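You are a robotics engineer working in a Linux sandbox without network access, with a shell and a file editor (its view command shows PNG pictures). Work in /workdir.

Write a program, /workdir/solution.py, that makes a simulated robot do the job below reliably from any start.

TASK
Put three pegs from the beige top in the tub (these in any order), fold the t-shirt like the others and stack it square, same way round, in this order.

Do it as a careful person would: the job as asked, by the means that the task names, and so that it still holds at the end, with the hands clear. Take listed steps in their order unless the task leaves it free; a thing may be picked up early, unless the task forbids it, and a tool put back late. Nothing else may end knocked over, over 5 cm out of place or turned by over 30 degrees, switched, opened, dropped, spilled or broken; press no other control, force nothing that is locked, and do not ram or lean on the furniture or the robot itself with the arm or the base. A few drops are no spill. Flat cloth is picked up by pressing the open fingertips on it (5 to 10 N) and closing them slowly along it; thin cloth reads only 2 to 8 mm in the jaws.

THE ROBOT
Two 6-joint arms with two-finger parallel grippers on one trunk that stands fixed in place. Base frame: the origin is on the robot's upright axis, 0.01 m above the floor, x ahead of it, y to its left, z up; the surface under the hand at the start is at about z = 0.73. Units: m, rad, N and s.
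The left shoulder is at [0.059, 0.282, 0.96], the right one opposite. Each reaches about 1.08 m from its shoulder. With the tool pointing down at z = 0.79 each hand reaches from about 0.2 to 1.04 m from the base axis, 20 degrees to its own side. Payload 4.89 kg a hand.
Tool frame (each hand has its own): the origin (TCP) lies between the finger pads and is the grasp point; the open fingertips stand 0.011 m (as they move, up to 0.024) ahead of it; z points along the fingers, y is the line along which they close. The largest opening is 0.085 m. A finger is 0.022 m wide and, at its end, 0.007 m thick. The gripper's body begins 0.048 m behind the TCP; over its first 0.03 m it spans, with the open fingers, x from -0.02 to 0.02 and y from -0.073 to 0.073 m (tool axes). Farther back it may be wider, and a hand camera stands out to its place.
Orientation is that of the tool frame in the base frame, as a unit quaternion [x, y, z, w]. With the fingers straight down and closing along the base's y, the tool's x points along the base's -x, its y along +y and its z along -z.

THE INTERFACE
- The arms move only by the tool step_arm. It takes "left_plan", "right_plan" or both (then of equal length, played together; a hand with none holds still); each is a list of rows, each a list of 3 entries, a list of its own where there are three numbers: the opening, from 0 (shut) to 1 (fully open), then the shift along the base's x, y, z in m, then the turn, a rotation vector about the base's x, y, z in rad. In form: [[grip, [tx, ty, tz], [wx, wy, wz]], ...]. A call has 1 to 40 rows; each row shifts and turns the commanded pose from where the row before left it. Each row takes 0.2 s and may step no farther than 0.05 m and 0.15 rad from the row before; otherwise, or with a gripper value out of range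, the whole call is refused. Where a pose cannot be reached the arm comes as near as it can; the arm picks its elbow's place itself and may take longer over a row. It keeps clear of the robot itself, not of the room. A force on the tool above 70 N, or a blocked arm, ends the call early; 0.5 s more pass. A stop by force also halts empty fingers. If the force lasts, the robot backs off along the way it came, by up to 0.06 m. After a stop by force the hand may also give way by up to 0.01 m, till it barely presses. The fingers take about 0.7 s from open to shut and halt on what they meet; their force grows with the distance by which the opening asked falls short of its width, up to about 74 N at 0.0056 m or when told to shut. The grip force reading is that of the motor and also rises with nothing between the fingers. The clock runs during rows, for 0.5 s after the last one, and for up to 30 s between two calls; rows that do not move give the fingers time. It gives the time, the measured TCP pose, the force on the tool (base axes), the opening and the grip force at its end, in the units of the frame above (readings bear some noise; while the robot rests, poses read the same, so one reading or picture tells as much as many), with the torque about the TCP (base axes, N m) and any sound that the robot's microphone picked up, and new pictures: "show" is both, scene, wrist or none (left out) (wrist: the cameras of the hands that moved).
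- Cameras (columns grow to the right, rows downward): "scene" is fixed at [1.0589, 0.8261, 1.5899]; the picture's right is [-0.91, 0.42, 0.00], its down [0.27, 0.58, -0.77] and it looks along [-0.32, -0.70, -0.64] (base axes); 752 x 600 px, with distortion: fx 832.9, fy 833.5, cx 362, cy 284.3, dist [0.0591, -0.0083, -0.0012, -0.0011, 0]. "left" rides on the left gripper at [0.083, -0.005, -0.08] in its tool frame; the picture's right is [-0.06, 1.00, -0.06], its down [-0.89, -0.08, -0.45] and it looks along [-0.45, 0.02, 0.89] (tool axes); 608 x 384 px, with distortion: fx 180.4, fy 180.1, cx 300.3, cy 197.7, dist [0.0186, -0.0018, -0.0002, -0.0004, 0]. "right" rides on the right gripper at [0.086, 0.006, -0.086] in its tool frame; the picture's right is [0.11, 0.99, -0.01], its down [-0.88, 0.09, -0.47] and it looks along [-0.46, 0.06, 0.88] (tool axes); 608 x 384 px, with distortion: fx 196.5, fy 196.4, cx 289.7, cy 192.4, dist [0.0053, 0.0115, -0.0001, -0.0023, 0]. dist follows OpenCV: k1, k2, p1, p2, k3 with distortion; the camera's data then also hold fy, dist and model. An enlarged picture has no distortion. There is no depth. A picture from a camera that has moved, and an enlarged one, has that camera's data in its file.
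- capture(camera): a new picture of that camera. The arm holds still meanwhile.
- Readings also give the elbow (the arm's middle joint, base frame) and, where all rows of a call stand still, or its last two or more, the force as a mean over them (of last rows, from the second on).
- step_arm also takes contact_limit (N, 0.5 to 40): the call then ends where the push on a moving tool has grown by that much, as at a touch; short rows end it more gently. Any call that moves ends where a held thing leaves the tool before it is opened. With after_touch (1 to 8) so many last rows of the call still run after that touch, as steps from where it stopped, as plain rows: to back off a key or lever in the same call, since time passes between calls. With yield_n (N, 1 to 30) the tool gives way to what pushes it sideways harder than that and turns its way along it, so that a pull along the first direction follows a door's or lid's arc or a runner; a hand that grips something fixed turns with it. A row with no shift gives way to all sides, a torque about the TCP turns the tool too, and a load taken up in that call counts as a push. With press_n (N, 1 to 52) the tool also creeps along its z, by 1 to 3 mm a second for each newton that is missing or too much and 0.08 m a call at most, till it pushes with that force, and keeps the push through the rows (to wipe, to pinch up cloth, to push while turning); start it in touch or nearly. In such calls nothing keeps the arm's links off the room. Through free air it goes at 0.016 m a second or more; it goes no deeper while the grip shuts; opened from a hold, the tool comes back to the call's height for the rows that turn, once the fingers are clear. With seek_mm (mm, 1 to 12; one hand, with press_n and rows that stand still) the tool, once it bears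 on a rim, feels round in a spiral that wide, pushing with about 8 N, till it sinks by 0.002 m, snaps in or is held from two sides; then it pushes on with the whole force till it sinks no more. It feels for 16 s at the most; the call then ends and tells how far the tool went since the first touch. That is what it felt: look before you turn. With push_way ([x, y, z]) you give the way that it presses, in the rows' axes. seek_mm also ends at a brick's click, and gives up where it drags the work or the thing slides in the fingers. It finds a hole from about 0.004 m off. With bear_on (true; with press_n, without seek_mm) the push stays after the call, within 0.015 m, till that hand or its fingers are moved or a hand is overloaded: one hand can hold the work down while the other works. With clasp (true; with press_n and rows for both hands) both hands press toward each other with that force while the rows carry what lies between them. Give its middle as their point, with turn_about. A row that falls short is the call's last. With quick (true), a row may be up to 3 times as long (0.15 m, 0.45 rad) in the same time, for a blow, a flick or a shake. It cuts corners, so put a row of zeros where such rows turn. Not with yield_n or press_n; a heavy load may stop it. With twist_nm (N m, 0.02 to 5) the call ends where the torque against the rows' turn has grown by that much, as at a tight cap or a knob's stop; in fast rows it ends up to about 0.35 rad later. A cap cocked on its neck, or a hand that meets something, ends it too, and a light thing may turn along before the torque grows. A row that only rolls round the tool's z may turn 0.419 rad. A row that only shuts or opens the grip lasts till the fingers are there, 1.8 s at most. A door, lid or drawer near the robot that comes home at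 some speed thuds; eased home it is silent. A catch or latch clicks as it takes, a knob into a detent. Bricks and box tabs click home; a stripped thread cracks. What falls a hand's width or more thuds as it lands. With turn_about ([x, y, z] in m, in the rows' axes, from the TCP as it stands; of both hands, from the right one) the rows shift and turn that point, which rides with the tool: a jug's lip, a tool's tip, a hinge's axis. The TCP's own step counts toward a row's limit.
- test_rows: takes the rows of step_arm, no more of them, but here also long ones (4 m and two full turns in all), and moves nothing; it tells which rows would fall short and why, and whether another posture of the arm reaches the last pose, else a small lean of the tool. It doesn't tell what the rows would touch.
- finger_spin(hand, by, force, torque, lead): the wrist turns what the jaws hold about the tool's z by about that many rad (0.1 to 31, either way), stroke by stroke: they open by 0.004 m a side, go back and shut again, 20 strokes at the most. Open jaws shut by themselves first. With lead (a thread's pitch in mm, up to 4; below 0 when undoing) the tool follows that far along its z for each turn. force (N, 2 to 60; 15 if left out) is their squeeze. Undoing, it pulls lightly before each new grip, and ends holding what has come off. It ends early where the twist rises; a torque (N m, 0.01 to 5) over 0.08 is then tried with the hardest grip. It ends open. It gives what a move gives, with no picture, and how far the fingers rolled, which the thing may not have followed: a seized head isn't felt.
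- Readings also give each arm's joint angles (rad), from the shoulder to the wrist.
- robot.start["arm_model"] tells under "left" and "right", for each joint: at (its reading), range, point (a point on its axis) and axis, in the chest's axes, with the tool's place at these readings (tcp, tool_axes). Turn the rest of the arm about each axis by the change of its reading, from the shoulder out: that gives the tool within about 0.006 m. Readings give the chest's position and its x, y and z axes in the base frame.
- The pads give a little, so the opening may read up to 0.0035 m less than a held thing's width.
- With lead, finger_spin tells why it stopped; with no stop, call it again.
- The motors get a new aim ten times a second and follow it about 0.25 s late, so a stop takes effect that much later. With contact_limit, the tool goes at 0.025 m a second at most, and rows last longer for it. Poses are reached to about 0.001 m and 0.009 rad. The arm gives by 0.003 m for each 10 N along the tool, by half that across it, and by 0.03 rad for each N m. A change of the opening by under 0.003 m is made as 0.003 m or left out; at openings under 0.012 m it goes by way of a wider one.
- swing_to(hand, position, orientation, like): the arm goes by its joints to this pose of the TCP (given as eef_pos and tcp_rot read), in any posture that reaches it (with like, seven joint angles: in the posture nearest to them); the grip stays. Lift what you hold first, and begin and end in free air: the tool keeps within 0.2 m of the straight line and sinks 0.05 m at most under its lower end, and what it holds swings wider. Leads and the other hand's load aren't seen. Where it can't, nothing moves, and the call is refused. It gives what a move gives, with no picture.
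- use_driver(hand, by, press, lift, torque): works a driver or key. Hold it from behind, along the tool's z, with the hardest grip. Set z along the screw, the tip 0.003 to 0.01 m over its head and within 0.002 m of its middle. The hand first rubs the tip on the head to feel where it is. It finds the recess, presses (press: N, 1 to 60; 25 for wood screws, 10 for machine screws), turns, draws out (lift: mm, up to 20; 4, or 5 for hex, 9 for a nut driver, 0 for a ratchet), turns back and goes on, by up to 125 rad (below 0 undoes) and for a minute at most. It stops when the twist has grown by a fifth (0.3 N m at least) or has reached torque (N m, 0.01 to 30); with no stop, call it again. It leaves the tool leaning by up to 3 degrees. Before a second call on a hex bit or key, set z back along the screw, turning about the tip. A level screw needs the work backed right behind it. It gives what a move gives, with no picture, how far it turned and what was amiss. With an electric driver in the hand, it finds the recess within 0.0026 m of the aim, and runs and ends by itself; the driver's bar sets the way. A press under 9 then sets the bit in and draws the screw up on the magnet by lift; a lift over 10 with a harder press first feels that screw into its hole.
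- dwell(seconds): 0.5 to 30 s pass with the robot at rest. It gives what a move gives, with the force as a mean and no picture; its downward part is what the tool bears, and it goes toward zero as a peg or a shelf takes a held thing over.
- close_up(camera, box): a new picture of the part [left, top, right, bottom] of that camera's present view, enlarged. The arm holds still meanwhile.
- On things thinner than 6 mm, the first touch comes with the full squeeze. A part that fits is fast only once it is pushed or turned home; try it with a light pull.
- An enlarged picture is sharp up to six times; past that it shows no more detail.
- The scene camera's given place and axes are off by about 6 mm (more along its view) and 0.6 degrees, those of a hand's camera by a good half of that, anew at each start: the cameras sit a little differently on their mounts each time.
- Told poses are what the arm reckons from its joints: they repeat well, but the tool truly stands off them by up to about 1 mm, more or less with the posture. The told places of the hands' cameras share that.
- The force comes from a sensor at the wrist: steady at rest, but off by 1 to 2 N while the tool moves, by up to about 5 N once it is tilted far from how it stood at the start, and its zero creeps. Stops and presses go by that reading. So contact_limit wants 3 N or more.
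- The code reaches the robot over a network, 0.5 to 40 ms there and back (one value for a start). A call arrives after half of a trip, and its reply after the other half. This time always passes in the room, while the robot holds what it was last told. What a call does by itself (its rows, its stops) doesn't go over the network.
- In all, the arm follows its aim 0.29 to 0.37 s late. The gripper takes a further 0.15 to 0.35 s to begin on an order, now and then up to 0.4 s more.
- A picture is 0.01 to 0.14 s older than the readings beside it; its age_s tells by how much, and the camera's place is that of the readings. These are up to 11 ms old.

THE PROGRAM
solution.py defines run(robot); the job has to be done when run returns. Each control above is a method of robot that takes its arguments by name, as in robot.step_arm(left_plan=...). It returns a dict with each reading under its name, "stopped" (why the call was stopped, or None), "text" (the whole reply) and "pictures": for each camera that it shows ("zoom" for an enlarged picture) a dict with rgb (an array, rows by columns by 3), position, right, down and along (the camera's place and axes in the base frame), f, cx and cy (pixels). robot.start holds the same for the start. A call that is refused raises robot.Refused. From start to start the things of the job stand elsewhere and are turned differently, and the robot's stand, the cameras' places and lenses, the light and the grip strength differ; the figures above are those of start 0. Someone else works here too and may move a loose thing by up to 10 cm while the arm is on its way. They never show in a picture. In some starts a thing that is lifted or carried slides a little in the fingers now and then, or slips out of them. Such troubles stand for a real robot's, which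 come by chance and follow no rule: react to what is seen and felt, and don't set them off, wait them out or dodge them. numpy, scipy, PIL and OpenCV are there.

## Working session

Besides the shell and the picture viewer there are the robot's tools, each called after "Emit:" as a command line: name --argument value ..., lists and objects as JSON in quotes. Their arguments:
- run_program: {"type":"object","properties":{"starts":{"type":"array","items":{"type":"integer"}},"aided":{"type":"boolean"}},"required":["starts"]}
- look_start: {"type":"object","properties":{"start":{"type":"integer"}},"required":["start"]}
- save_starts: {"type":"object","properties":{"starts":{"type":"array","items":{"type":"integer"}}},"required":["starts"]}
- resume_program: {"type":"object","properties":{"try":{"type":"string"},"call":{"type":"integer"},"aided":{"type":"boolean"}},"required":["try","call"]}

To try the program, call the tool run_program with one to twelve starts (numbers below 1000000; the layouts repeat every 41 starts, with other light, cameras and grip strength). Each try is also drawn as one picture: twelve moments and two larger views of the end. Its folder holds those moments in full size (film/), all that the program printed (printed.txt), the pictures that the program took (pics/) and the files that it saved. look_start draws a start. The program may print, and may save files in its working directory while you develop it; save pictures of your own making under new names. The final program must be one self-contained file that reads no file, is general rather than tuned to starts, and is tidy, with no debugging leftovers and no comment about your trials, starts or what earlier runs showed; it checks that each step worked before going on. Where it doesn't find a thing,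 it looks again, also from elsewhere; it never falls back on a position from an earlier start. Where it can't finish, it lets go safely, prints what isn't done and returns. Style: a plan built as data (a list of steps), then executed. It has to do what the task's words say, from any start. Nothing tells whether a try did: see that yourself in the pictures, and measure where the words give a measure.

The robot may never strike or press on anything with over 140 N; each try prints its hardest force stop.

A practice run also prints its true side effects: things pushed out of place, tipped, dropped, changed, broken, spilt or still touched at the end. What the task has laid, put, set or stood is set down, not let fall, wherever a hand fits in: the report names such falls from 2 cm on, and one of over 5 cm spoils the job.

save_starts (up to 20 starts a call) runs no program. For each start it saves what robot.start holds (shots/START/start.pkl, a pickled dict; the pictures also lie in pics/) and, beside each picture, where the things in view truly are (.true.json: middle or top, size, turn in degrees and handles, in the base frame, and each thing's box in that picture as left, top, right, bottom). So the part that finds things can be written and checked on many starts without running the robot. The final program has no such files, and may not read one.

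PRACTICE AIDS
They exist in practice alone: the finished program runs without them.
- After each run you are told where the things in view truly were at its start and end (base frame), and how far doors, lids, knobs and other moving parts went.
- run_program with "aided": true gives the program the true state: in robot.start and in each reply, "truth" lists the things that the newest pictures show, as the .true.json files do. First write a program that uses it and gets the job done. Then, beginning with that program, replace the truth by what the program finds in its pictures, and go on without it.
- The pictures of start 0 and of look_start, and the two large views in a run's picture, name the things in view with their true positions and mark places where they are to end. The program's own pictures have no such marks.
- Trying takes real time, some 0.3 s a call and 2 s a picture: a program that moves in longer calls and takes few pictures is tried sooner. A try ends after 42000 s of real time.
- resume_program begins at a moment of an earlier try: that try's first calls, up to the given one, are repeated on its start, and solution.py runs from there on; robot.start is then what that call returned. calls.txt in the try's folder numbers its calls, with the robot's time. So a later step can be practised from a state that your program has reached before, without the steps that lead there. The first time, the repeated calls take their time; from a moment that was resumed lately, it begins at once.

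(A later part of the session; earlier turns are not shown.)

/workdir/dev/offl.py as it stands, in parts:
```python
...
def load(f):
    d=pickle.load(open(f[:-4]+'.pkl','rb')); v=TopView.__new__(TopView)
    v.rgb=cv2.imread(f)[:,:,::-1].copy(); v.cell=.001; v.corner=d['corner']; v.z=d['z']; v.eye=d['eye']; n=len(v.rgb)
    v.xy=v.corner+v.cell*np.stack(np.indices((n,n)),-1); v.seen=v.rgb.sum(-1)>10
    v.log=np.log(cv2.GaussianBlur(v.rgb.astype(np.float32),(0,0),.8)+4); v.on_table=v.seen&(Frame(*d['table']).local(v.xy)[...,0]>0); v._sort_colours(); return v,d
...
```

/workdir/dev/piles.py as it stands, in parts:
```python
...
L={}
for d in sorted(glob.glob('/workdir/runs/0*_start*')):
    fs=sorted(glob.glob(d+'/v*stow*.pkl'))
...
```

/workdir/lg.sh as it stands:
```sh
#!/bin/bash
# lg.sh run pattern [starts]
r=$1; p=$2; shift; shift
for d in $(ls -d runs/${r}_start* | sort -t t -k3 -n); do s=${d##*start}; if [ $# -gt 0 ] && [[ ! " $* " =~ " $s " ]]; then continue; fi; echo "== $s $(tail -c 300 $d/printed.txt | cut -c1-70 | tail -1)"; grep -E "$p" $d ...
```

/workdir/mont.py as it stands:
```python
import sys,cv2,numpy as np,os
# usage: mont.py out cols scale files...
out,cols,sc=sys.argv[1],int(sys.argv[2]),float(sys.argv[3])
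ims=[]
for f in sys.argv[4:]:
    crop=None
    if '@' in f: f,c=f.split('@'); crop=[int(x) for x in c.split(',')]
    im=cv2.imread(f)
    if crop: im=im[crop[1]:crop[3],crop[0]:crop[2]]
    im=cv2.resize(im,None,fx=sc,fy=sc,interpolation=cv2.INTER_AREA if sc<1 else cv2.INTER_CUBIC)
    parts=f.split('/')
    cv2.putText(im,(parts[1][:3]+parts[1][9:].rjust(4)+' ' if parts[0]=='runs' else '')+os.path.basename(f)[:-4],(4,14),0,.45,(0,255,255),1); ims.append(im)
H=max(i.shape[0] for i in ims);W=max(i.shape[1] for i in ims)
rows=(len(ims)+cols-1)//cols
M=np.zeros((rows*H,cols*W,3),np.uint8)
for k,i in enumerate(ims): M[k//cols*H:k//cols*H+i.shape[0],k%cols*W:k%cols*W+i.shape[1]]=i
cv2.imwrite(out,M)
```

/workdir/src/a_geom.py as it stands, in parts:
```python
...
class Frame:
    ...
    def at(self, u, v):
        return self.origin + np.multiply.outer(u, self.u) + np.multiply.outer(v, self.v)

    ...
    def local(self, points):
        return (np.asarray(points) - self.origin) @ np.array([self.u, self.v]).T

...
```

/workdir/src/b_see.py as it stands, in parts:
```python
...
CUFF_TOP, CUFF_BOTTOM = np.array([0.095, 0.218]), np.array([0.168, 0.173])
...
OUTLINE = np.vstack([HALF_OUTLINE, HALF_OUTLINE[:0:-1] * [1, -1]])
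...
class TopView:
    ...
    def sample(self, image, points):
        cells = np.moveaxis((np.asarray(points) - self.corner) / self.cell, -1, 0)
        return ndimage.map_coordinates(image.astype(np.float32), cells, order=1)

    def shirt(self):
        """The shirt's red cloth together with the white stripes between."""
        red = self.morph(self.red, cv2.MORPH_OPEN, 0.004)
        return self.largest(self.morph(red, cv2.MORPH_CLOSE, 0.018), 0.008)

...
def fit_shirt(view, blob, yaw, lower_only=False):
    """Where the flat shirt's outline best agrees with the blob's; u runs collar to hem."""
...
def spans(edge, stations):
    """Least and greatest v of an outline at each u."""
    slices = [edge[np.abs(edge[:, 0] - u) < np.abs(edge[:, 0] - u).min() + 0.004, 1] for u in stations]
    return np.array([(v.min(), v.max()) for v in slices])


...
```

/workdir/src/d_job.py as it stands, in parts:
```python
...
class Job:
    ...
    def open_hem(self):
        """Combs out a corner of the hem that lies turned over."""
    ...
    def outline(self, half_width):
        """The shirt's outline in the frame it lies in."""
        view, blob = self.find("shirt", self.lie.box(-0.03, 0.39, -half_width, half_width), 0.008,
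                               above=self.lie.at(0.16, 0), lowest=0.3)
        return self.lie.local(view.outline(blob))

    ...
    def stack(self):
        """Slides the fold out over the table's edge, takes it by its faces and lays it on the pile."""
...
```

```bash
cd /workdir && sed -n 291,640p src/d_job.py
```

```text
        """How far the table is free of tub and pile to one side of a frame's u axis."""
        u, v = frame.local(np.vstack([self.tub.border(), self.pile.border()])).T
        return np.min(side * v, where=(u > near) & (u < far) & (side * v > 0), initial=0.3)

    def free_range(self, frame):
        """How far the spread shirt may shift to the right and to the left of a frame."""
        parts = ((0.03, 0.14, CUFF_TOP[1]), (0.14, 0.19, 0.2), (0.19, 0.4, HALF_BODY + 0.02))
        return [side * min(self.room(frame, side, near, far) - half for near, far, half in parts)
                for side in (-1, 1)]

    # ------------------------------------------------------------ turning the shirt over

    def look_at_front(self):
        view, blob = self.find("shirt", Frame(self.shirt_at, self.table.yaw).box(-0.22, 0.2, -0.24, 0.24),
                               above=self.shirt_at - 0.1 * self.table.u)
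        self.shirt_at = view.xy[blob].mean(0)
        return view, blob, fit_shirt(view, blob, self.table.yaw + np.pi, lower_only=True)

    def lane(self):
        """Where to lay the turned shirt: between pile and tub, near both arms."""
        lane = self.table.moved(0.025, self.table.local(self.shirt_at)[1])
        right, left = self.free_range(lane)
        note("lane", right, left)
        return lane.moved(0, max(left - 0.035, min(left - 0.01, (left + right) / 2)))

    def open_hem(self):
        """Combs out a corner of the hem that lies turned over."""
        for _ in range(4):
            view, blob, front = self.look_at_front()
            edge = view.outline(blob)
            corners = front.at(SHIRT_LENGTH, np.array([-HALF_BODY, HALF_BODY]))
            corner, fold = max(((corner, edge[np.linalg.norm(edge - corner, axis=1).argmin()]) for corner in corners),
                               key=lambda pair: length(pair[0] - pair[1]))
            depth = length(corner - fold)
            note("corner", depth)
            if depth < 0.028:
                return
            out = (corner - fold) / depth
            self.comb(fold - (depth + 0.025) * out, corner + 0.015 * out)
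        raise Trouble("the hem does not lie open")

    def take_hem(self):
        for _ in range(3):
            view, blob, front = self.look_at_front()
            edge = front.local(view.outline(blob))
            poses = {}
            for hand in HANDS:
                v = -SIDE[hand] * HEM_GRIP
                hem = spans(edge[:, ::-1], [v])[0, 1]
                poses[hand] = self.pinch_pose(hand, front.at(hem - K["hem_in"], v), -front.u, -SIDE[hand] * np.pi / 2, K["hem_dip"])
            if self.pinch(poses, K["hem_gap"], -front.u):
                self.arms.follow({hand: [shifted(poses[hand], z=0.07)] for hand in HANDS}, speed=0.15)
                if self.holds_cloth(*HANDS):
                    return
                self.arms.follow({hand: [shifted(poses[hand], 0.02 * front.u, 0.012)] for hand in HANDS}, speed=0.1)
                self.let_go(HANDS, 0.03 * front.u)
        raise Trouble("the hem was not caught")

    def turn_over(self):
        lane = self.lane()
        self.take_hem()

        def at(hand, u, height):
            return leaned(hand, make_pose(lane.at(u, SIDE[hand] * HEM_GRIP), self.z + height,
                                          lane.yaw - SIDE[hand] * np.pi / 2))

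        def through(stations, speed):
            self.arms.follow({hand: [at(hand, *station) for station in stations] for hand in HANDS}, speed=speed)

        end = SHIRT_LENGTH - 0.028
        while not all(reaches(hand, at(hand, end + SLIDE_OFF, 0.02)) for hand in HANDS):
            end -= 0.005
        h = K["drag_h"]
        through([(0.055, 0.15), (0.025, 0.3), (-0.105, 0.37), (-0.095, h + 0.02)], 0.2)
        through([(0.025, h), (0.155, h * 0.62), (end - 0.03, 0.03), (end, K["hem_z"])], K["drag_v"])
        self.let_go(HANDS, SLIDE_OFF * lane.u)
        self.lie = lane.moved(end + 0.028 - SHIRT_LENGTH)

    def look_at_back(self):
        """Finds how the turned shirt lies and gives its outline."""
        view, blob = self.find("shirt", self.lie.world(OUTLINE * [1.15, 1.1] - [0.03, 0]))
        self.lie = fit_shirt(view, blob, self.lie.yaw, lower_only=True)
        if view.red[view.inside(self.lie.box(0.08, SHIRT_LENGTH, -HALF_BODY, HALF_BODY))].mean() < 0.8:
            raise Trouble("the shirt does not lie spread on its face")
        return self.lie.local(view.outline(blob))

    def settle(self):
        """Slides the shirt till it lies clear of the table's edge, the tub and the pile."""
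        for attempt in range(3):
            edge = self.look_at_back()
            lie = self.lie
            margin = self.table.local(lie.at(0, np.array([-0.06, 0.06])))[:, 0].min()
            right, left = self.free_range(lie.moved(max(0.02 - margin, 0)))
            ahead = 0.025 - margin if margin < 0.008 else 0.0
            aside = min(left - 0.01, (left + right) / 2) if min(left, -right) < 0.005 else 0.0
            note("settle margin", margin, right, left)
            shift = ahead * lie.u + np.clip(aside, -0.04, 0.04) * lie.v
            if length(shift) < 0.012 or attempt == 2:
                return edge
            self.slide(lie.at(0.175, 0) + 0.07 * shift / length(shift), 0.015, shift)

    def spread_sleeves(self):
        """Combs open the cuffs that have flopped over; one that lies underneath is left as it is."""
        edge = self.look_at_back()
        for side in (1, -1):
            for reach in (0.145, 0.21, 0.21)[0 if K["probe"] else 1:]:
                cuff = spans(edge * [1, side], [0.11, K["cuff_u"]])[:, 1]
                note("cuff", side, cuff)
                if cuff.min() > 0.176:
                    break
                lie = self.lie
                reach = min(reach, self.room(lie, side, 0.08, 0.15) - 0.02)
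                self.comb(lie.at(0.108, side * 0.1), lie.at(0.115, side * reach))
                edge = self.look_at_back()
                dragged = side * lie.local(self.lie.at(0.11, 0))[1]
                note("dragged", dragged)
                if dragged > 0.015:
                    edge = self.settle()
                    break

    # ------------------------------------------------------------ folding

    def outline(self, half_width):
        """The shirt's outline in the frame it lies in."""
        view, blob = self.find("shirt", self.lie.box(-0.03, 0.39, -half_width, half_width), 0.008,
                               above=self.lie.at(0.16, 0), lowest=0.3)
        return self.lie.local(view.outline(blob))

    def fold_sides(self):
        """Turns in whatever lies beyond the fold lines, and looks after each move."""
        edge = self.outline(CUFF_TOP[1] + 0.03)
        for side, part in product((1, -1), (self.sleeve_fold, self.hem_fold)):
            for attempt in range(4):
                fold = part(side, edge * [1, side])
                if fold is None:
                    break
                if attempt == 3:
                    raise Trouble("the sides do not stay folded")
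                self.turn_in(side, *fold)
                edge = self.outline(np.abs(edge[:, 1]).max() + 0.03)
                note("strip", part.__name__, np.round(1000 * spans(edge, (0.04, 0.11, 0.18, 0.26, 0.33))).astype(int).tolist())
        strip = fit_folded(self.lie.world(edge), self.lie.yaw)
        self.lie = strip.frame.moved(-strip.length / 2)

    def hem_fold(self, side, points):
        """Where to take a hem corner that is still out, where to lay it, and how high to go."""
        u = points[points[:, 1] > 0, 0].max() - 0.025
        lower = points[(points[:, 0] > 0.27) & (points[:, 0] < u)]
        edge = lower[(lower @ [0.3, 1]).argmax()]
        if edge[1] < 0.103:
            return None
        return edge, 0.024, (u, 2 * K["hem_w"] - HALF_BODY + 0.02), 0.04

    def sleeve_fold(self, side, points):
        """The same for a sleeve, be it spread or doubled over."""
        upper = points[points[:, 0] < 0.19]
        cuff = spans(points, [K["cuff_u"]])[0, 1]
        u, v = (K["cuff_u"], cuff) if cuff > 0.115 else upper[upper[:, 1].argmax()]
        if v < 0.11:
            return None
        v = min(v, self.room(self.lie, side, u - 0.025, u + 0.025) - 0.033)
        slack = np.interp(v, (0.14, 0.19), (0.0, 0.012))
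        bite = np.clip(v - HALF_BODY, 0.014, 0.026)
        return (u, v), bite, (u, 2 * K["top_w"] - v + bite + slack), max(v - bite - 0.078, 0.045) + K["side_h"]

    def turn_in(self, side, edge, bite, goal, rise):
        """Scoops up the cloth at a point of its edge and lays it over toward the middle."""
        lie, gap = self.lie, bite + 0.01
        inward = -side * lie.v
        spot, goal = lie.at(edge[0], side * (edge[1] - bite + gap / 2)), lie.at(goal[0], side * goal[1])
        end = make_pose(goal, self.z + 0.03, lie.yaw, -0.8 * inward)
        hand = min(HANDS, key=lambda hand: max(pose_stretch(hand, make_pose(xy, self.z, 0)) for xy in (spot, goal))
                   + 0.3 * pose_stretch(hand, end))
        if not self.pinch({hand: self.pinch_pose(hand, spot, inward, dip=K["tilt"])}, gap, inward):
            return
        start = self.arms.pose(hand)
        self.arms.move(hand, *[leaned(hand, shifted(start + (end - start) * (1 - np.cos(a)) / 2, K['over'] * rise * np.sin(a) * inward, rise * np.sin(a)))
                               for a in np.linspace(0, np.pi, 9)[1:]], speed=K["side_v"])
        self.let_go([hand], K["side_off"] * inward, K["side_low"])

    def fold_half(self):
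        """Both hands draw the strip nearer by its shoulders and lay them over on the hem."""
        def at(hand, frame, u, height, lean=0.0):
            pose = make_pose(frame.at(u, grips[hand]), self.z + height, frame.yaw - SIDE[hand] * np.pi / 2,
                             lean * frame.u - 0.08 * SIDE[hand] * frame.v)
            return leaned(hand, leaned(hand, pose, frame.v, most=0.3 + abs(lean)), frame.u)

        def through(frame, stations):
            self.arms.follow({hand: [at(hand, frame, *station) for station in stations] for hand in HANDS}, speed=0.12)

        for _ in range(4):
            points = self.lie.world(self.outline(0.12))
            strip = fit_folded(points, self.lie.yaw)
            lie = self.lie = strip.frame.moved(-strip.length / 2)
            margin = self.table.local(lie.origin)[0]
            if margin < 0.008:
                self.slide(lie.at(0.24, 0), 0.03, (0.03 - margin) * lie.u)
                continue
            right, left = spans(lie.local(points), [0.045])[0]
            grips = {"left": left - K["inset"], "right": right + K["inset"]}
            if self.pinch({hand: at(hand, lie, K["sh_u"], 0.006, K["sh_dip"]) for hand in HANDS}, K["sh_gap"], lie.u if K["scoop"] else None):
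                break
        else:
            raise Trouble("the shoulders were not caught")
        hem, h = lie.moved(0.25 - margin), K["half_h"]
        grips = {hand: SIDE[hand] * ((left - right) / 2 - K["inset"] + K["spread"]) for hand in HANDS}
        through(hem, [(margin - 0.225, 0.02), (-0.315, 0.03), (-0.255, 0.11), (-0.19, h)])
        hem = self.find_hem(hem)
        through(hem, [(-0.13, h, -0.1), (-0.07, 0.8 * h, -0.3), (K["land"] - 0.008, 0.07, -0.4), (K["land"], K["land_h"], -0.4)])
        self.let_go(HANDS, K["off"] * hem.u, 0.016, gap=0.025)
        self.lie = hem.moved(-0.16)
        self.packet = self.look_at_packet()

    def find_hem(self, expected):
        """The middle of the strip's hem; each hand's camera sees the corner on its side."""
        corners = []
        for hand in HANDS:
            view = self.view(hand, expected.box(-0.08, 0.04, -0.1, 0.1), 0.008, zoom=False)
            blob = view.shirt()
            if blob is None:
                return expected
            points = expected.local(view.outline(blob)) * [1, SIDE[hand]]
            end = spans(points[:, ::-1], [0.04])[0, 1]
            corners.append((end, SIDE[hand] * spans(points, [end - 0.03])[0, 1]))
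        note("hem", corners)
        u, v = np.clip(np.mean(corners, 0), -0.025, 0.025)
        return expected.moved(u, v, v / 0.2)

    def look_at_packet(self):
        view, blob = self.find("shirt", self.lie.box(-0.03, 0.21, -0.12, 0.12), 0.016, hands=("right",), lowest=0.3)
        packet = fit_folded(view.outline(blob), self.lie.yaw)
        self.lie = packet.frame.moved(-packet.length / 2)
        note("packet", packet[1:], self.table.local(self.lie.origin), self.lie.yaw - self.table.yaw)
        return packet

    # ------------------------------------------------------------ stacking

    def stacking_ways(self, overhang, skew, pitch, steep):
        """Poses to take the packet by its fold, lift it over the pile, lay it down and leave it.

        The hand is turned by skew against the packet.  It points below the level by pitch
        as it takes hold and by steep as it lets go.
        """
        def at(frame, u, height, nose_down, back=0.0):
            level = make_pose((0, 0), 0, frame.yaw + skew - np.pi / 2, np.pi / 2 * heading(frame.yaw + skew))
            turned = pose_of(np.zeros(3), Rotation.from_rotvec([*(nose_down * frame.v), 0]) * attitude(level))
            place = frame.at(u, 0.015 * np.sin(skew)) - back * heading(frame.yaw + skew * np.cos(nose_down))
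            return make_pose(place, self.z + height, nearest_turn(turned[3], level[3], 2 * np.pi), turned[4:])

        lie, pile, top = self.lie, self.pile.frame, PILE_HEIGHT
        bite = min(overhang - 0.003 - FINGER / 2 * abs(np.sin(skew)), 0.055)
        end = bite - self.packet.length / 2 + K['fwd']
        return ([at(lie, bite, 0.12, pitch, bite + 0.02), at(lie, bite, 0.014, pitch, bite + 0.02),
                 at(lie, bite, 0.014, pitch)],
                [at(lie, bite + 0.02, 0.075, pitch), at(lie, bite + 0.05, top + 0.19, pitch),
                 at(pile, K["far"], top + 0.19, steep - 0.22)],
                [at(pile, K["far"], top + 0.115, steep - 0.19), at(pile, 0.05, top + 0.075, steep - 0.12),
                 at(pile, end + 0.025, top + 0.04, steep), at(pile, end, top + 0.022, steep)],
                [at(pile, end, top + 0.03, steep), at(pile, end, top + 0.033, steep + 0.15, bite + 0.022),
                 at(pile, end, top + 0.1, steep + 0.15, bite + 0.022),
                 at(pile, end, top + 0.15, max(steep + 0.1, 1.2), bite)])

    def stack(self):
        """Slides the fold out over the table's edge, takes it by its faces and lays it on the pile."""
        hand = "right"
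        self.find_pile(self.pile.frame.origin)
        self.slide(self.lie.at(0.08, 0), 0.045, -(self.table.local(self.lie.origin)[0] + OVERHANG) * self.lie.u)
        choices = sorted(product(np.arange(-3, 3) * 0.15, (0.12, 0.27, 0.42), (0.44, 0.8, 1.1, 1.3, 1.5, 1.65, 1.8)),
                         key=lambda choice: np.abs(np.array(choice) - [K["skew"], K["pitch"], K["nose"]]) @ [1, 1.1, 0.7])
        for _ in range(3):
            seen = self.look_at_packet()
            self.lie = seen.frame.moved(seen.length / 2 - max(seen.length, self.packet.length - 0.006))
            overhang = -self.table.local(self.lie.origin)[0]
            if overhang < 0.025:
                self.slide(self.lie.at(0.08, 0), 0.045, (overhang - OVERHANG) * self.lie.u)
                continue
            for choice in choices:
                take, lift, lay, leave = self.stacking_ways(overhang, *choice)
                if self.arms.can_follow(hand, take + lift + lay + leave):
                    break
            else:
                raise Trouble("the arm cannot bring the shirt to the pile")
            note("choice", choice, overhang)
            self.arms.move(hand, *take[:2], gap=OPEN)
            self.arms.move(hand, take[2], speed=0.06)
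            self.arms.set_jaws([hand], 0)
            if self.holds_cloth(hand):
                break
            self.arms.set_jaws([hand], OPEN)
            self.arms.move(hand, take[1], take[0])
        else:
            raise Trouble("the folded shirt was not caught")
        self.arms.move(hand, *lift, speed=0.14)
        if not self.holds_cloth(hand):
            raise Trouble("the folded shirt slipped from the fingers")
        self.arms.move(hand, *lay, speed=0.08)
        self.arms.move(hand, leave[0], speed=0.008, gap=0.05)
        self.arms.move(hand, *leave[1:], speed=0.08)

    def check_stack(self):
        pile = self.pile
        view, blob = self.find("shirt", pile.corners(0.04), PILE_HEIGHT + 0.018, hands=("right",), lowest=0.3)
        top = fit_folded(view.outline(blob), pile.frame.yaw)
        edge = pile.frame.local(view.outline(blob))
        beyond = np.array([-edge.min(0), edge.max(0)]) - [pile.length / 2, pile.width / 2]
        note("result", np.round(top[1:], 3), np.round(1000 * beyond.T.ravel()), round(top.frame.yaw - pile.frame.yaw, 2), "pile", np.round(pile[1:], 3))
        if np.abs(beyond).max() > 0.025:
            raise Trouble("the shirt does not lie square on the pile")

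    def stand_clear(self):
        """Sets down on the table whatever is still held and takes the hands away."""
        holding = [hand for hand in HANDS if self.arms.asked_gap[hand] + 0.001 < self.arms.gap(hand) < 0.02
                   and self.arms.reading[hand + "_grip_force"] > 3]
        if holding and self.table:
            poses = {hand: self.arms.pose(hand) for hand in holding}
            shift = max(0.0, *(0.2 - self.table.local(pose[:2])[0] for pose in poses.values())) * self.table.u
            self.arms.follow({hand: [leaned(hand, shifted(pose, shift, drop)) for drop in (0, self.z + 0.008 - pose[2])]
                              for hand, pose in poses.items()}, contact_limit=5)
            self.let_go(holding, gap=0.025)
        for hand in HANDS:
            self.arms.park(hand, self.z + 0.15)


PLAN = [
    ("look the table over", Job.survey),
    ("put the three pegs in the tub", Job.stow_pegs),
    ("open out the shirt's hem", Job.open_hem),
    ("turn the shirt face down", Job.turn_over),
    ("lay it clear for folding", Job.settle),
    ("spread its sleeves", Job.spread_sleeves),
    ("fold its sides in", Job.fold_sides),
    ("fold the collar over to the hem", Job.fold_half),
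    ("stack the shirt on the pile", Job.stack),
    ("make sure that it lies square", Job.check_stack),
]


def run(robot):
    job = Job(robot)
    for index, (_, step) in enumerate(PLAN):
        try:
            step(job)
        except (Trouble, robot.Refused) as trouble:
            print(f"Stopped: {trouble}. Not done: {'; '.join(name for name, _ in PLAN[index:])}.")
            break
    try:
        job.stand_clear()
    except (Trouble, robot.Refused) as trouble:
        print(f"The hands could not be taken clear: {trouble}.")
```

```bash
cd /workdir && ls runs | tail -15; ls runs/024* | head -80; cat dev/offl.py; cat dev/rep.sh; cat dev/hemf.py; cat dev/fin.py
```

```text
023_start3
023_start5
023_start6
024_start14
024_start15
024_start17
024_start18
024_start19
024_start2
024_start4
024_start5
024_start6
024_start7
024_start8
024_start9
runs/024_start14:
calls.txt
film
film.png
log.txt
pics
printed.txt
solution.py
v005_survey.jpg
v005_survey.pkl
v007_survey.jpg
v007_survey.pkl
v010_survey.jpg
v010_survey.pkl
v031_survey.jpg
v031_survey.pkl
v033_survey.jpg
v033_survey.pkl
v035_survey.jpg
v035_survey.pkl
v038_survey.jpg
v038_survey.pkl
v040_stow_pegs.jpg
v040_stow_pegs.pkl
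v042_stow_pegs.jpg
v042_stow_pegs.pkl
v044_stow_pegs.jpg
v044_stow_pegs.pkl
v050_stow_pegs.jpg
v050_stow_pegs.pkl
v055_stow_pegs.jpg
v055_stow_pegs.pkl
v057_stow_pegs.jpg
v057_stow_pegs.pkl
v059_stow_pegs.jpg
v059_stow_pegs.pkl
v065_stow_pegs.jpg
v065_stow_pegs.pkl
v070_stow_pegs.jpg
v070_stow_pegs.pkl
v072_stow_pegs.jpg
v072_stow_pegs.pkl
v074_stow_pegs.jpg
v074_stow_pegs.pkl
v080_stow_pegs.jpg
v080_stow_pegs.pkl
v085_stow_pegs.jpg
v085_stow_pegs.pkl
v088_open_hem.jpg
v088_open_hem.pkl
v090_turn_over.jpg
v090_turn_over.pkl
v102_settle.jpg
v102_settle.pkl
v104_spread_sleeves.jpg
v104_spread_sleeves.pkl
v106_fold_sides.jpg
v106_fold_sides.pkl
v114_fold_sides.jpg
v114_fold_sides.pkl
v122_fold_sides.jpg
v122_fold_sides.pkl
v124_fold_half.jpg
v124_fold_half.pkl
v130_fold_half.jpg
v130_fold_half.pkl
v131_fold_half.jpg
v131_fold_half.pkl
v137_fold_half.jpg
v137_fold_half.pkl
v139_stack.jpg
v139_stack.pkl
v144_stack.jpg
v144_stack.pkl
v154_check_stack.jpg
v154_check_stack.pkl

runs/024_start15:
calls.txt
film
import sys,glob,pickle,numpy as np,cv2
sys.path.insert(0,'/workdir')
exec(open('/workdir/src/a_geom.py').read()+open('/workdir/src/b_see.py').read())
def load(f):
    d=pickle.load(open(f[:-4]+'.pkl','rb')); v=TopView.__new__(TopView)
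    v.rgb=cv2.imread(f)[:,:,::-1].copy(); v.cell=.001; v.corner=d['corner']; v.z=d['z']; v.eye=d['eye']; n=len(v.rgb)
    v.xy=v.corner+v.cell*np.stack(np.indices((n,n)),-1); v.seen=v.rgb.sum(-1)>10
    v.log=np.log(cv2.GaussianBlur(v.rgb.astype(np.float32),(0,0),.8)+4); v.on_table=v.seen&(Frame(*d['table']).local(v.xy)[...,0]>0); v._sort_colours(); return v,d
if __name__=='__main__':
  ims=[]
  for dd in sorted(glob.glob('/workdir/runs/00[678]_*')):
    f=sorted(glob.glob(dd+'/v*stow*.jpg'))[-1]
    v,d=load(f); b=v.tub()
    if b is None: continue
    box=fit_box(v.outline(b),0); c=np.round((box.frame.origin-v.corner)*1000).astype(int)
    if min(c)<70: continue
    sl=np.s_[c[0]-70:c[0]+70,c[1]-70:c[1]+70]
    y=np.percentile(v.cool[b],30)
    w=np.clip((v.cool/y*-1+1),0,1)
    ims.append(np.vstack([v.rgb[sl][:,:,::-1],np.repeat((255*w[sl]).astype(np.uint8)[...,None],3,2)])); print(dd[-11:],round(y,2),np.round(box[1:],3),end='; ')
  cv2.imwrite('/workdir/pics/m0.png',np.hstack(ims[4:16]))
rm -f pics/m0.png; PER=4 python3 dev/endsheet.py $1 ${2:-0.8}; ./lg.sh $1 "^(result|dragged 0.0[1-9])|stopped.*(blocked|limit)" | cut -c1-130 | sed 's/pile.*//' | tr '\n' ' ' | sed 's/==/\n/g'
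exec(open('/workdir/dev/offl.py').read().replace("__main__","x"))
import re
T=[]
for d in sorted(sum((glob.glob(f'/workdir/runs/{r}_*') for r in sys.argv[1:]),[])):
    log=open(d+'/log.txt').read().split('\n'); views=[]; pin=None
    for l in log:
        m=re.search(r'view (v\d+_fold_sides)',l)
        if m: views.append(m[1])
        if 'turn_in/pinch' in l: pin=l
        if l.startswith('strip hem_fold'):
            v,x=load(d+'/'+views[-2]+'.jpg'); w,_=load(d+'/'+views[-1]+'.jpg'); lie=Frame(*x['back'])
            tcp=np.array(eval(re.search(r'\| . (\[.*?\])',pin)[1])); p=lie.local(tcp[:2]); s=np.sign(p[1]); g=re.search(r' g([\d.]+)',pin)[1]
            U,V=np.meshgrid(np.arange(.15,.38,.001),s*np.arange(-.01,.15,.001),indexing='ij'); P=lie.at(U,V)
            ims=[np.clip(1.3*np.stack([q.sample(q.rgb[...,c],P) for c in (2,1,0)],-1),0,255).astype(np.uint8).copy() for q in (v,w)]
            cv2.circle(ims[0],(int((abs(p[1])+.01)*1000),int((p[0]+.008-.15)*1000)),3,(0,255,0),-1); ims[1]=ims[1][:,:125]
            t=np.hstack(ims); cv2.putText(t,d.split('start')[1]+('L' if s>0 else 'R')+' '+g,(100,12),0,.45,(255,0,0),1); T.append(np.pad(t,((0,3),(0,4),(0,0))))
n=6
while len(T)%n: T.append(T[0]*0)
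cv2.imwrite('/workdir/pics/m0.png',np.vstack([np.hstack(T[i:i+n]) for i in range(0,len(T),n)]))
import sys,glob,pickle,numpy as np
for d in sorted(glob.glob(f'runs/{sys.argv[1]}_*'),key=lambda d:int(d.split('start')[1].split('_')[0])):
    f=sorted(glob.glob(d+'/v*check_stack.pkl'))
    if not f: continue
    x=pickle.load(open(f[-1],'rb')); t=x['truth']
    if not t: continue
    t=t['things'] if isinstance(t,dict) else t
    if len(sys.argv)>2: print(t); break
    s=[a for a in t if a['name']=='striped t-shirt'][0]; b=[a for a in t if 'blue' in a['name']]
    o,y=x['pile']; R=np.array([[np.cos(y),np.sin(y)],[-np.sin(y),np.cos(y)]])
    loc=lambda P:np.round(1000*np.column_stack([(np.atleast_2d(P)[:,:2]-o)@R.T,np.atleast_2d(P)[:,2]-x['z0']])).astype(int).tolist()
    print(d.split('start')[1],'c',*loc(s['centre']),'size',s.get('size'),'hem',*loc(s['own_corners'][:2]),'cuffs',*loc(s['own_corners'][2:]),'neck',*loc(s['neck']),'top',round(1000*(s['top_z']-x['z0'])),'blue',b and loc(b[0]['centre']))
```

```bash
cd /workdir && cat > dev/fronts.py <<'E'
exec(open('/workdir/dev/offl.py').read().replace("__main__","x"))
seen={}
for d in sorted(glob.glob('/workdir/runs/0*_start*')):
    f=sorted(glob.glob(d+'/v*open_hem.jpg'))
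    if f: seen[int(d.split('start')[1].split('_')[0])]=f[0]
T=[]
for k in sorted(seen):
    v,x=load(seen[k]); b=v.shirt(); fr=fit_shirt(v,b,x['table'][1]+np.pi,lower_only=True)
    e=fr.local(v.outline(b))
    print(k,[np.round(1000*spans(e*[1,s],[.085,.11,.135])[:,1]).astype(int).tolist() for s in (1,-1)],[ [int(1000*np.linalg.norm(e-c*[1,s],axis=1).min()) for c in (CUFF_TOP,CUFF_BOTTOM)] for s in (1,-1)])
    U,V=np.meshgrid(np.arange(-.03,.39,.0013),np.arange(-.26,.26,.0013),indexing='ij'); P=fr.at(U,V)
    im=np.clip(1.3*np.stack([v.sample(v.rgb[...,c],P) for c in (2,1,0)],-1),0,255).astype(np.uint8).copy()
    cv2.polylines(im,[np.round((OUTLINE[:,::-1]+[.26,.03])/.0013).astype(np.int32)],True,(0,255,0),1)
    cv2.putText(im,str(k),(5,20),0,.7,(255,0,0),2); T.append(im)
n=5
while len(T)%n: T.append(T[0]*0)
cv2.imwrite('/workdir/pics/m0.png',np.vstack([np.hstack(T[i:i+n]) for i in range(0,len(T),n)]))
E
rm -f pics/m0.png; python3 dev/fronts.py
```

```text
0 [[208, 203, 190], [124, 142, 154]] [[8, 3], [74, 0]]
1 [[208, 206, 191], [172, 162, 151]] [[6, 2], [46, 35]]
2 [[209, 210, 195], [209, 212, 195]] [[3, 1], [2, 0]]
3 [[182, 171, 159], [202, 205, 190]] [[37, 27], [8, 3]]
4 [[137, 139, 142], [204, 211, 194]] [[80, 37], [5, 0]]
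5 [[208, 208, 192], [203, 213, 198]] [[4, 1], [5, 0]]
6 [[205, 200, 186], [203, 200, 186]] [[11, 6], [11, 6]]
7 [[208, 211, 195], [206, 211, 195]] [[2, 1], [3, 1]]
8 [[206, 208, 193], [155, 154, 156]] [[5, 2], [62, 19]]
9 [[205, 212, 196], [210, 211, 195]] [[3, 0], [1, 1]]
10 [[191, 213, 196], [209, 206, 190]] [[12, 0], [5, 3]]
11 [[211, 209, 194], [95, 113, 129]] [[3, 2], [97, 38]]
12 [[210, 212, 195], [210, 211, 195]] [[2, 0], [3, 1]]
13 [[207, 208, 192], [134, 136, 138]] [[4, 1], [82, 41]]
14 [[203, 206, 190], [127, 131, 138]] [[10, 3], [87, 39]]
15 [[207, 208, 193], [98, 119, 135]] [[5, 1], [92, 28]]
16 [[162, 169, 170], [205, 210, 194]] [[48, 19], [4, 1]]
17 [[135, 144, 151], [202, 208, 193]] [[75, 27], [7, 2]]
18 [[102, 122, 142], [206, 210, 194]] [[87, 15], [4, 1]]
19 [[207, 210, 194], [207, 210, 194]] [[3, 1], [3, 1]]
50 [[192, 211, 195], [206, 211, 194]] [[8, 0], [4, 1]]
84 [[204, 211, 195], [202, 210, 194]] [[5, 1], [5, 2]]
```

View /workdir/pics/m0.png

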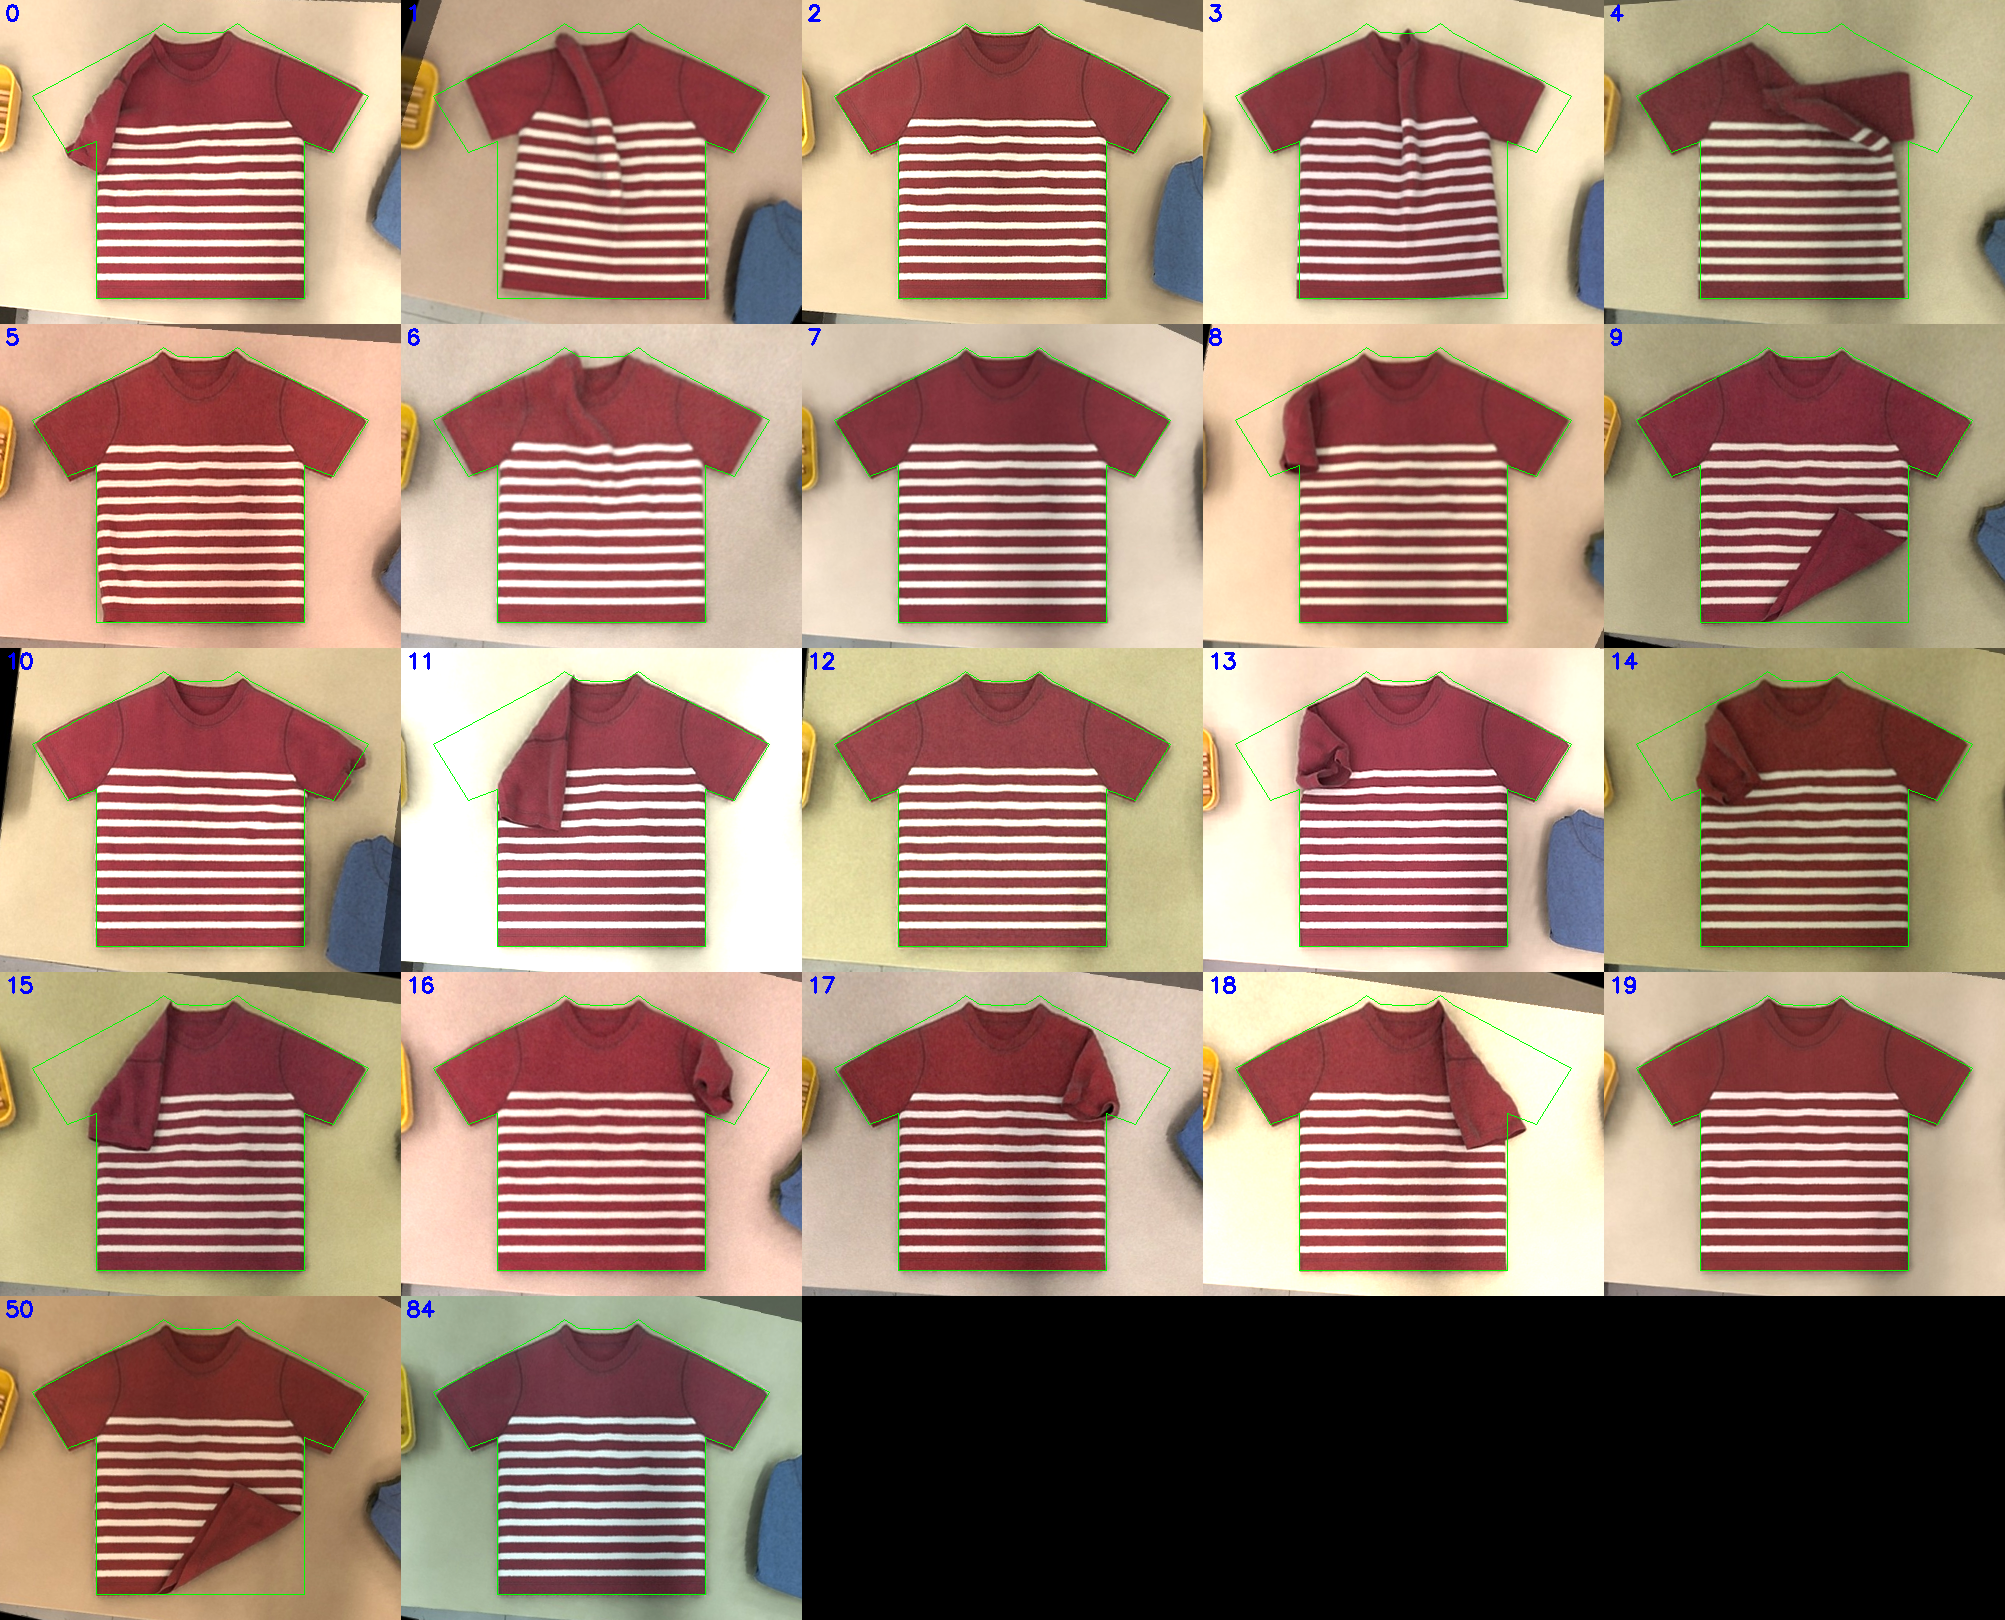

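```bash
cd /workdir && cat > dev/moved.py <<'E'
import glob,pickle,numpy as np,collections
C=collections.defaultdict(set);n=0
for d in sorted(glob.glob('runs/0*_start*')):
    last={};got=0
    for f in sorted(glob.glob(d+'/v*.pkl')):
        x=pickle.load(open(f,'rb')); t=x.get('truth') if isinstance(x,dict) else None
        if not t: continue
        got=1
        t=t['things'] if isinstance(t,dict) else t
        for a in t:
            if 'peg' in a['name']: continue
            p=a.get('centre') or a.get('middle') or a.get('top')
            if p is None: continue
            p=np.array(p[:2]); k=a['name']
            step=f.split('/')[-1][5:-4]
            if k in last and np.linalg.norm(p-last[k])>.012 and not (k=='striped t-shirt' and step not in('survey','stow_pegs')): C[k,step].add((d[5:],round(float(np.linalg.norm(p-last[k])),3)))
            last[k]=p
    n+=got
print(n,last.keys())
for k in C: print(k,sorted(C[k])[:12])
E
python3 dev/moved.py; python3 - <<'E'
import json
print(json.load(open('/workdir/shots/0/pics/000_scene.true.json')))
E
```

```text
76 dict_keys(['shirt tub', 'striped t-shirt', 'tub', 'folded blue t-shirt', 'folded green t-shirt'])
('shirt tub', 'spread_sleeves') [('007_start13', 0.013), ('007_start13', 0.048), ('008_start12', 0.04), ('008_start13', 0.044)]
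('tub', 'fold_half') [('007_start13', 0.062), ('007_start19', 0.016), ('008_start12', 0.04), ('008_start19', 0.016)]
('shirt tub', 'fold_half') [('007_start19', 0.016), ('008_start19', 0.016)]
('folded blue t-shirt', 'spread_sleeves') [('008_start13', 0.066)]
('folded green t-shirt', 'spread_sleeves') [('008_start13', 0.063)]
('folded blue t-shirt', 'check_stack') [('024_start6', 0.019)]
('folded green t-shirt', 'check_stack') [('024_start6', 0.016)]
{'time_s': 0.0, 'things': [{'name': 'peg', 'centre': [0.776, 0.042, 0.735], 'size': [0.076, 0.013, 0.01], 'yaw': -116.0, 'tilt': 0, 'foot_top_z': [0.73, 0.74], 'box': [310, 356, 323, 400]}, {'name': 'shirt tub', 'top': [0.884, 0.151, 0.734], 'size': [0.087, 0.087], 'yaw': -90.0}, {'name': 'peg', 'centre': [0.737, 0.162, 0.735], 'size': [0.076, 0.013, 0.01], 'yaw': -94.0, 'tilt': 0, 'foot_top_z': [0.73, 0.74], 'box': [364, 405, 394, 453]}, {'name': 'peg', 'centre': [0.778, 0.177, 0.735], 'size': [0.076, 0.013, 0.01], 'yaw': -81.0, 'tilt': 0, 'foot_top_z': [0.73, 0.74], 'box': [336, 424, 375, 471]}, {'name': 'striped t-shirt', 'centre': [0.854, -0.139, 0.734], 'corners': [[0.663, -0.027, 0.732], [0.698, -0.294, 0.734], [0.971, -0.336, 0.733], [1.006, -0.062, 0.749]], 'top_z': 0.76, 'own_corners': [[0.663, -0.027, 0.732], [0.698, -0.294, 0.734], [0.979, -0.327, 0.733], [0.835, -0.015, 0.744]], 'lies_open': 0.96, 'neck': [1.008, -0.107, 0.732], 'box': [106, 234, 369, 393]}, {'name': 'folded blue t-shirt', 'centre': [0.847, -0.453, 0.759], 'corners': [[0.789, -0.365, 0.761], [0.744, -0.465, 0.763], [0.873, -0.551, 0.769], [0.952, -0.435, 0.766]], 'top_z': 0.769, 'box': [120, 172, 226, 225]}, {'name': 'folded green t-shirt', 'centre': [0.85, -0.46, 0.74], 'corners': [[0.796, -0.37, 0.744], [0.747, -0.468, 0.743], [0.906, -0.548, 0.745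], [0.956, -0.447, 0.746]], 'top_z': 0.75, 'box': [119, 194, 217, 232]}, {'name': 'tub', 'centre': [0.884, 0.151, 0.746], 'size': [0.105, 0.105, 0.031], 'yaw': -90.0, 'tilt': 0, 'foot_top_z': [0.73, 0.761], 'box': [221, 409, 319, 497]}]}
```

```bash
cd /workdir && python3 dev/fin.py 024; tail -22 runs/024_start6/log.txt | cut -c1-220; rm -f pics/m0.png; python3 mont.py pics/m0.png 4 1.0 runs/024_start6/v*fold_half.jpg runs/024_start6/v*stack.jpg; ls runs/024_start6/film
```

```text
2 c [-9, -2, 51] size None hem [60, 14, 50] [65, -16, 49] cuffs [41, 1, 46] [-8, -62, 56] neck [76, 10, 47] top 69 blue [[-2, 0, 28]]
4 c [-10, -4, 54] size None hem [79, 57, 45] [55, -25, 53] cuffs [33, -9, 55] [-12, -59, 52] neck [76, -16, 45] top 79 blue [[-5, 0, 28]]
5 c [-9, 1, 52] size None hem [58, 33, 51] [62, -2, 53] cuffs [42, 14, 46] [4, -58, 50] neck [79, 9, 45] top 73 blue [[1, 1, 28]]
6 c [3, -1, 55] size None hem [105, 39, 40] [67, -1, 44] cuffs [47, -23, 48] [-6, -35, 57] neck [88, 5, 49] top 80 blue [[-19, 1, 28]]
7 c [-7, 1, 53] size None hem [63, 9, 59] [60, -4, 48] cuffs [26, -7, 52] [-6, -54, 57] neck [80, 5, 51] top 76 blue [[-5, -1, 28]]
8 c [3, -3, 53] size None hem [66, 18, 61] [41, 7, 42] cuffs [105, -63, 10] [-20, 2, 49] neck [77, 14, 69] top 77 blue [[0, 1, 29]]
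9 c [-1, -3, 53] size None hem [81, 18, 51] [66, -11, 47] cuffs [40, -38, 49] [-8, -57, 55] neck [80, 3, 53] top 74 blue [[-6, -1, 28]]
14 c [-13, -3, 54] size None hem [66, 8, 49] [64, -23, 54] cuffs [42, 19, 57] [-2, -62, 60] neck [75, 1, 56] top 74 blue [[1, 1, 28]]
15 c [-13, -3, 53] size None hem [70, 47, 50] [57, -26, 50] cuffs [30, 8, 52] [-4, -60, 54] neck [72, -5, 44] top 71 blue [[1, -1, 29]]
17 c [-4, 3, 55] size None hem [86, 25, 57] [60, -8, 52] cuffs [45, -28, 48] [-20, 34, 58] neck [83, 8, 57] top 81 blue [[-4, -1, 28]]
18 c [-9, -2, 54] size None hem [52, 19, 58] [67, -8, 56] cuffs [27, -21, 49] [6, -57, 52] neck [77, 4, 53] top 75 blue [[-1, 0, 29]]
19 c [-6, -2, 52] size None hem [71, 18, 51] [67, -14, 51] cuffs [28, 32, 51] [7, -60, 52] neck [81, -1, 55] top 73 blue [[-1, -2, 27]]
packet ((0.1675), (0.1525)) [0.0815 0.0051] 0.0103
[170] stack/find_pile/find/look t=333.7 w=1037 | r [0.9019, -0.5577, 1.1206] F[0.4, -2.1, -0.9] g0.0249 0.0 
   view v171_stack right [ 0.88  -0.49   1.207]
[172] stack/slide t=338.4 w=1040 | r [0.7925, -0.1383, 0.8023] F[1.1, -0.5, 0.4] g0.0704 0.0 
[173] stack/slide t=341.1 w=1063 | r [0.7929, -0.1381, 0.7617] F[0.7, -1.2, 2.4] g0.0704 0.8 stopped in row 11 (right hand): the force on the tool changed by as much as was asked; the commanded pose now lies on the row's
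[174] stack/slide t=344.7 w=1100 | r [0.6645, -0.14, 0.8215] F[0.8, -0.5, -0.6] g0.0704 0.0 
[175] stack/look_at_packet/find/look t=346.5 w=1101 | r [0.7399, -0.1357, 0.9895] F[0.7, -1.7, -0.8] g0.0704 0.1 
   view v176_stack right [ 0.678 -0.139  1.083]
packet ((0.1658), (0.1533)) [-0.0418   0.0041] 0.0173
choice ((-0.15), 0.12, 0.44) 0.0418
[179] stack t=352.6 w=1105 | r [0.5466, -0.132, 0.7514] F[0.0, -2.4, -2.0] g0.0851 0.0 
[180] stack t=354.3 w=1106 | r [0.6042, -0.1394, 0.7517] F[0.5, -2.4, -1.8] g0.0851 0.0 
[181] stack t=356.3 w=1123 | r [0.6041, -0.1395, 0.7517] F[0.4, -2.5, -1.9] g0.0048 83.6 
[182] stack t=362.5 w=1212 | r [0.9473, -0.5507, 0.9667] F[-0.8, -0.1, 0.2] g0.0048 83.4 
[183] stack t=366.5 w=1265 | r [0.834, -0.4428, 0.8026] F[0.8, -1.3, 0.9] g0.0048 83.4 
[184] stack t=368.3 w=1279 | r [0.8339, -0.443, 0.8099] F[-0.7, -0.8, 0.3] g0.0504 0.1 
[185] stack t=371.8 w=1287 | r [0.8169, -0.4244, 0.9419] F[0.7, 0.3, -0.1] g0.0504 0.0 
[186] check_stack/find/look t=374.5 w=1289 | r [0.8486, -0.5428, 1.0976] F[0.5, -1.7, -1.2] g0.0504 0.0 
   view v187_check_stack right [ 0.877 -0.49   1.192]
result [0.178 0.136] [-8. 15. -7. -3.] 0.04 pile [0.17  0.153]
[188] stand_clear t=379.6 w=1292 | r [0.5011, -0.4001, 1.0823] F[1.2, -1.1, -0.4] g0.0504 0.0 
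z 0.7350 table (array([ 0.6310, -0.1443]), 0.0017) pile (array([ 0.8794, -0.4879]), -0.7605, ((0.1703), (0.1528))) err {'left': array([ 1.1, -0.3, -7.9,  4.2,  3.9,  5.3]), 'right': array([-0.1,  2.8,  3.4, -1.4, -3.6,  
00_0s.png
01_21s.png
02_48s.png
03_69s.png
04_93s.png
05_115s.png
06_146s.png
07_173s.png
08_218s.png
09_262s.png
10_334s.png
11_380s.png
```

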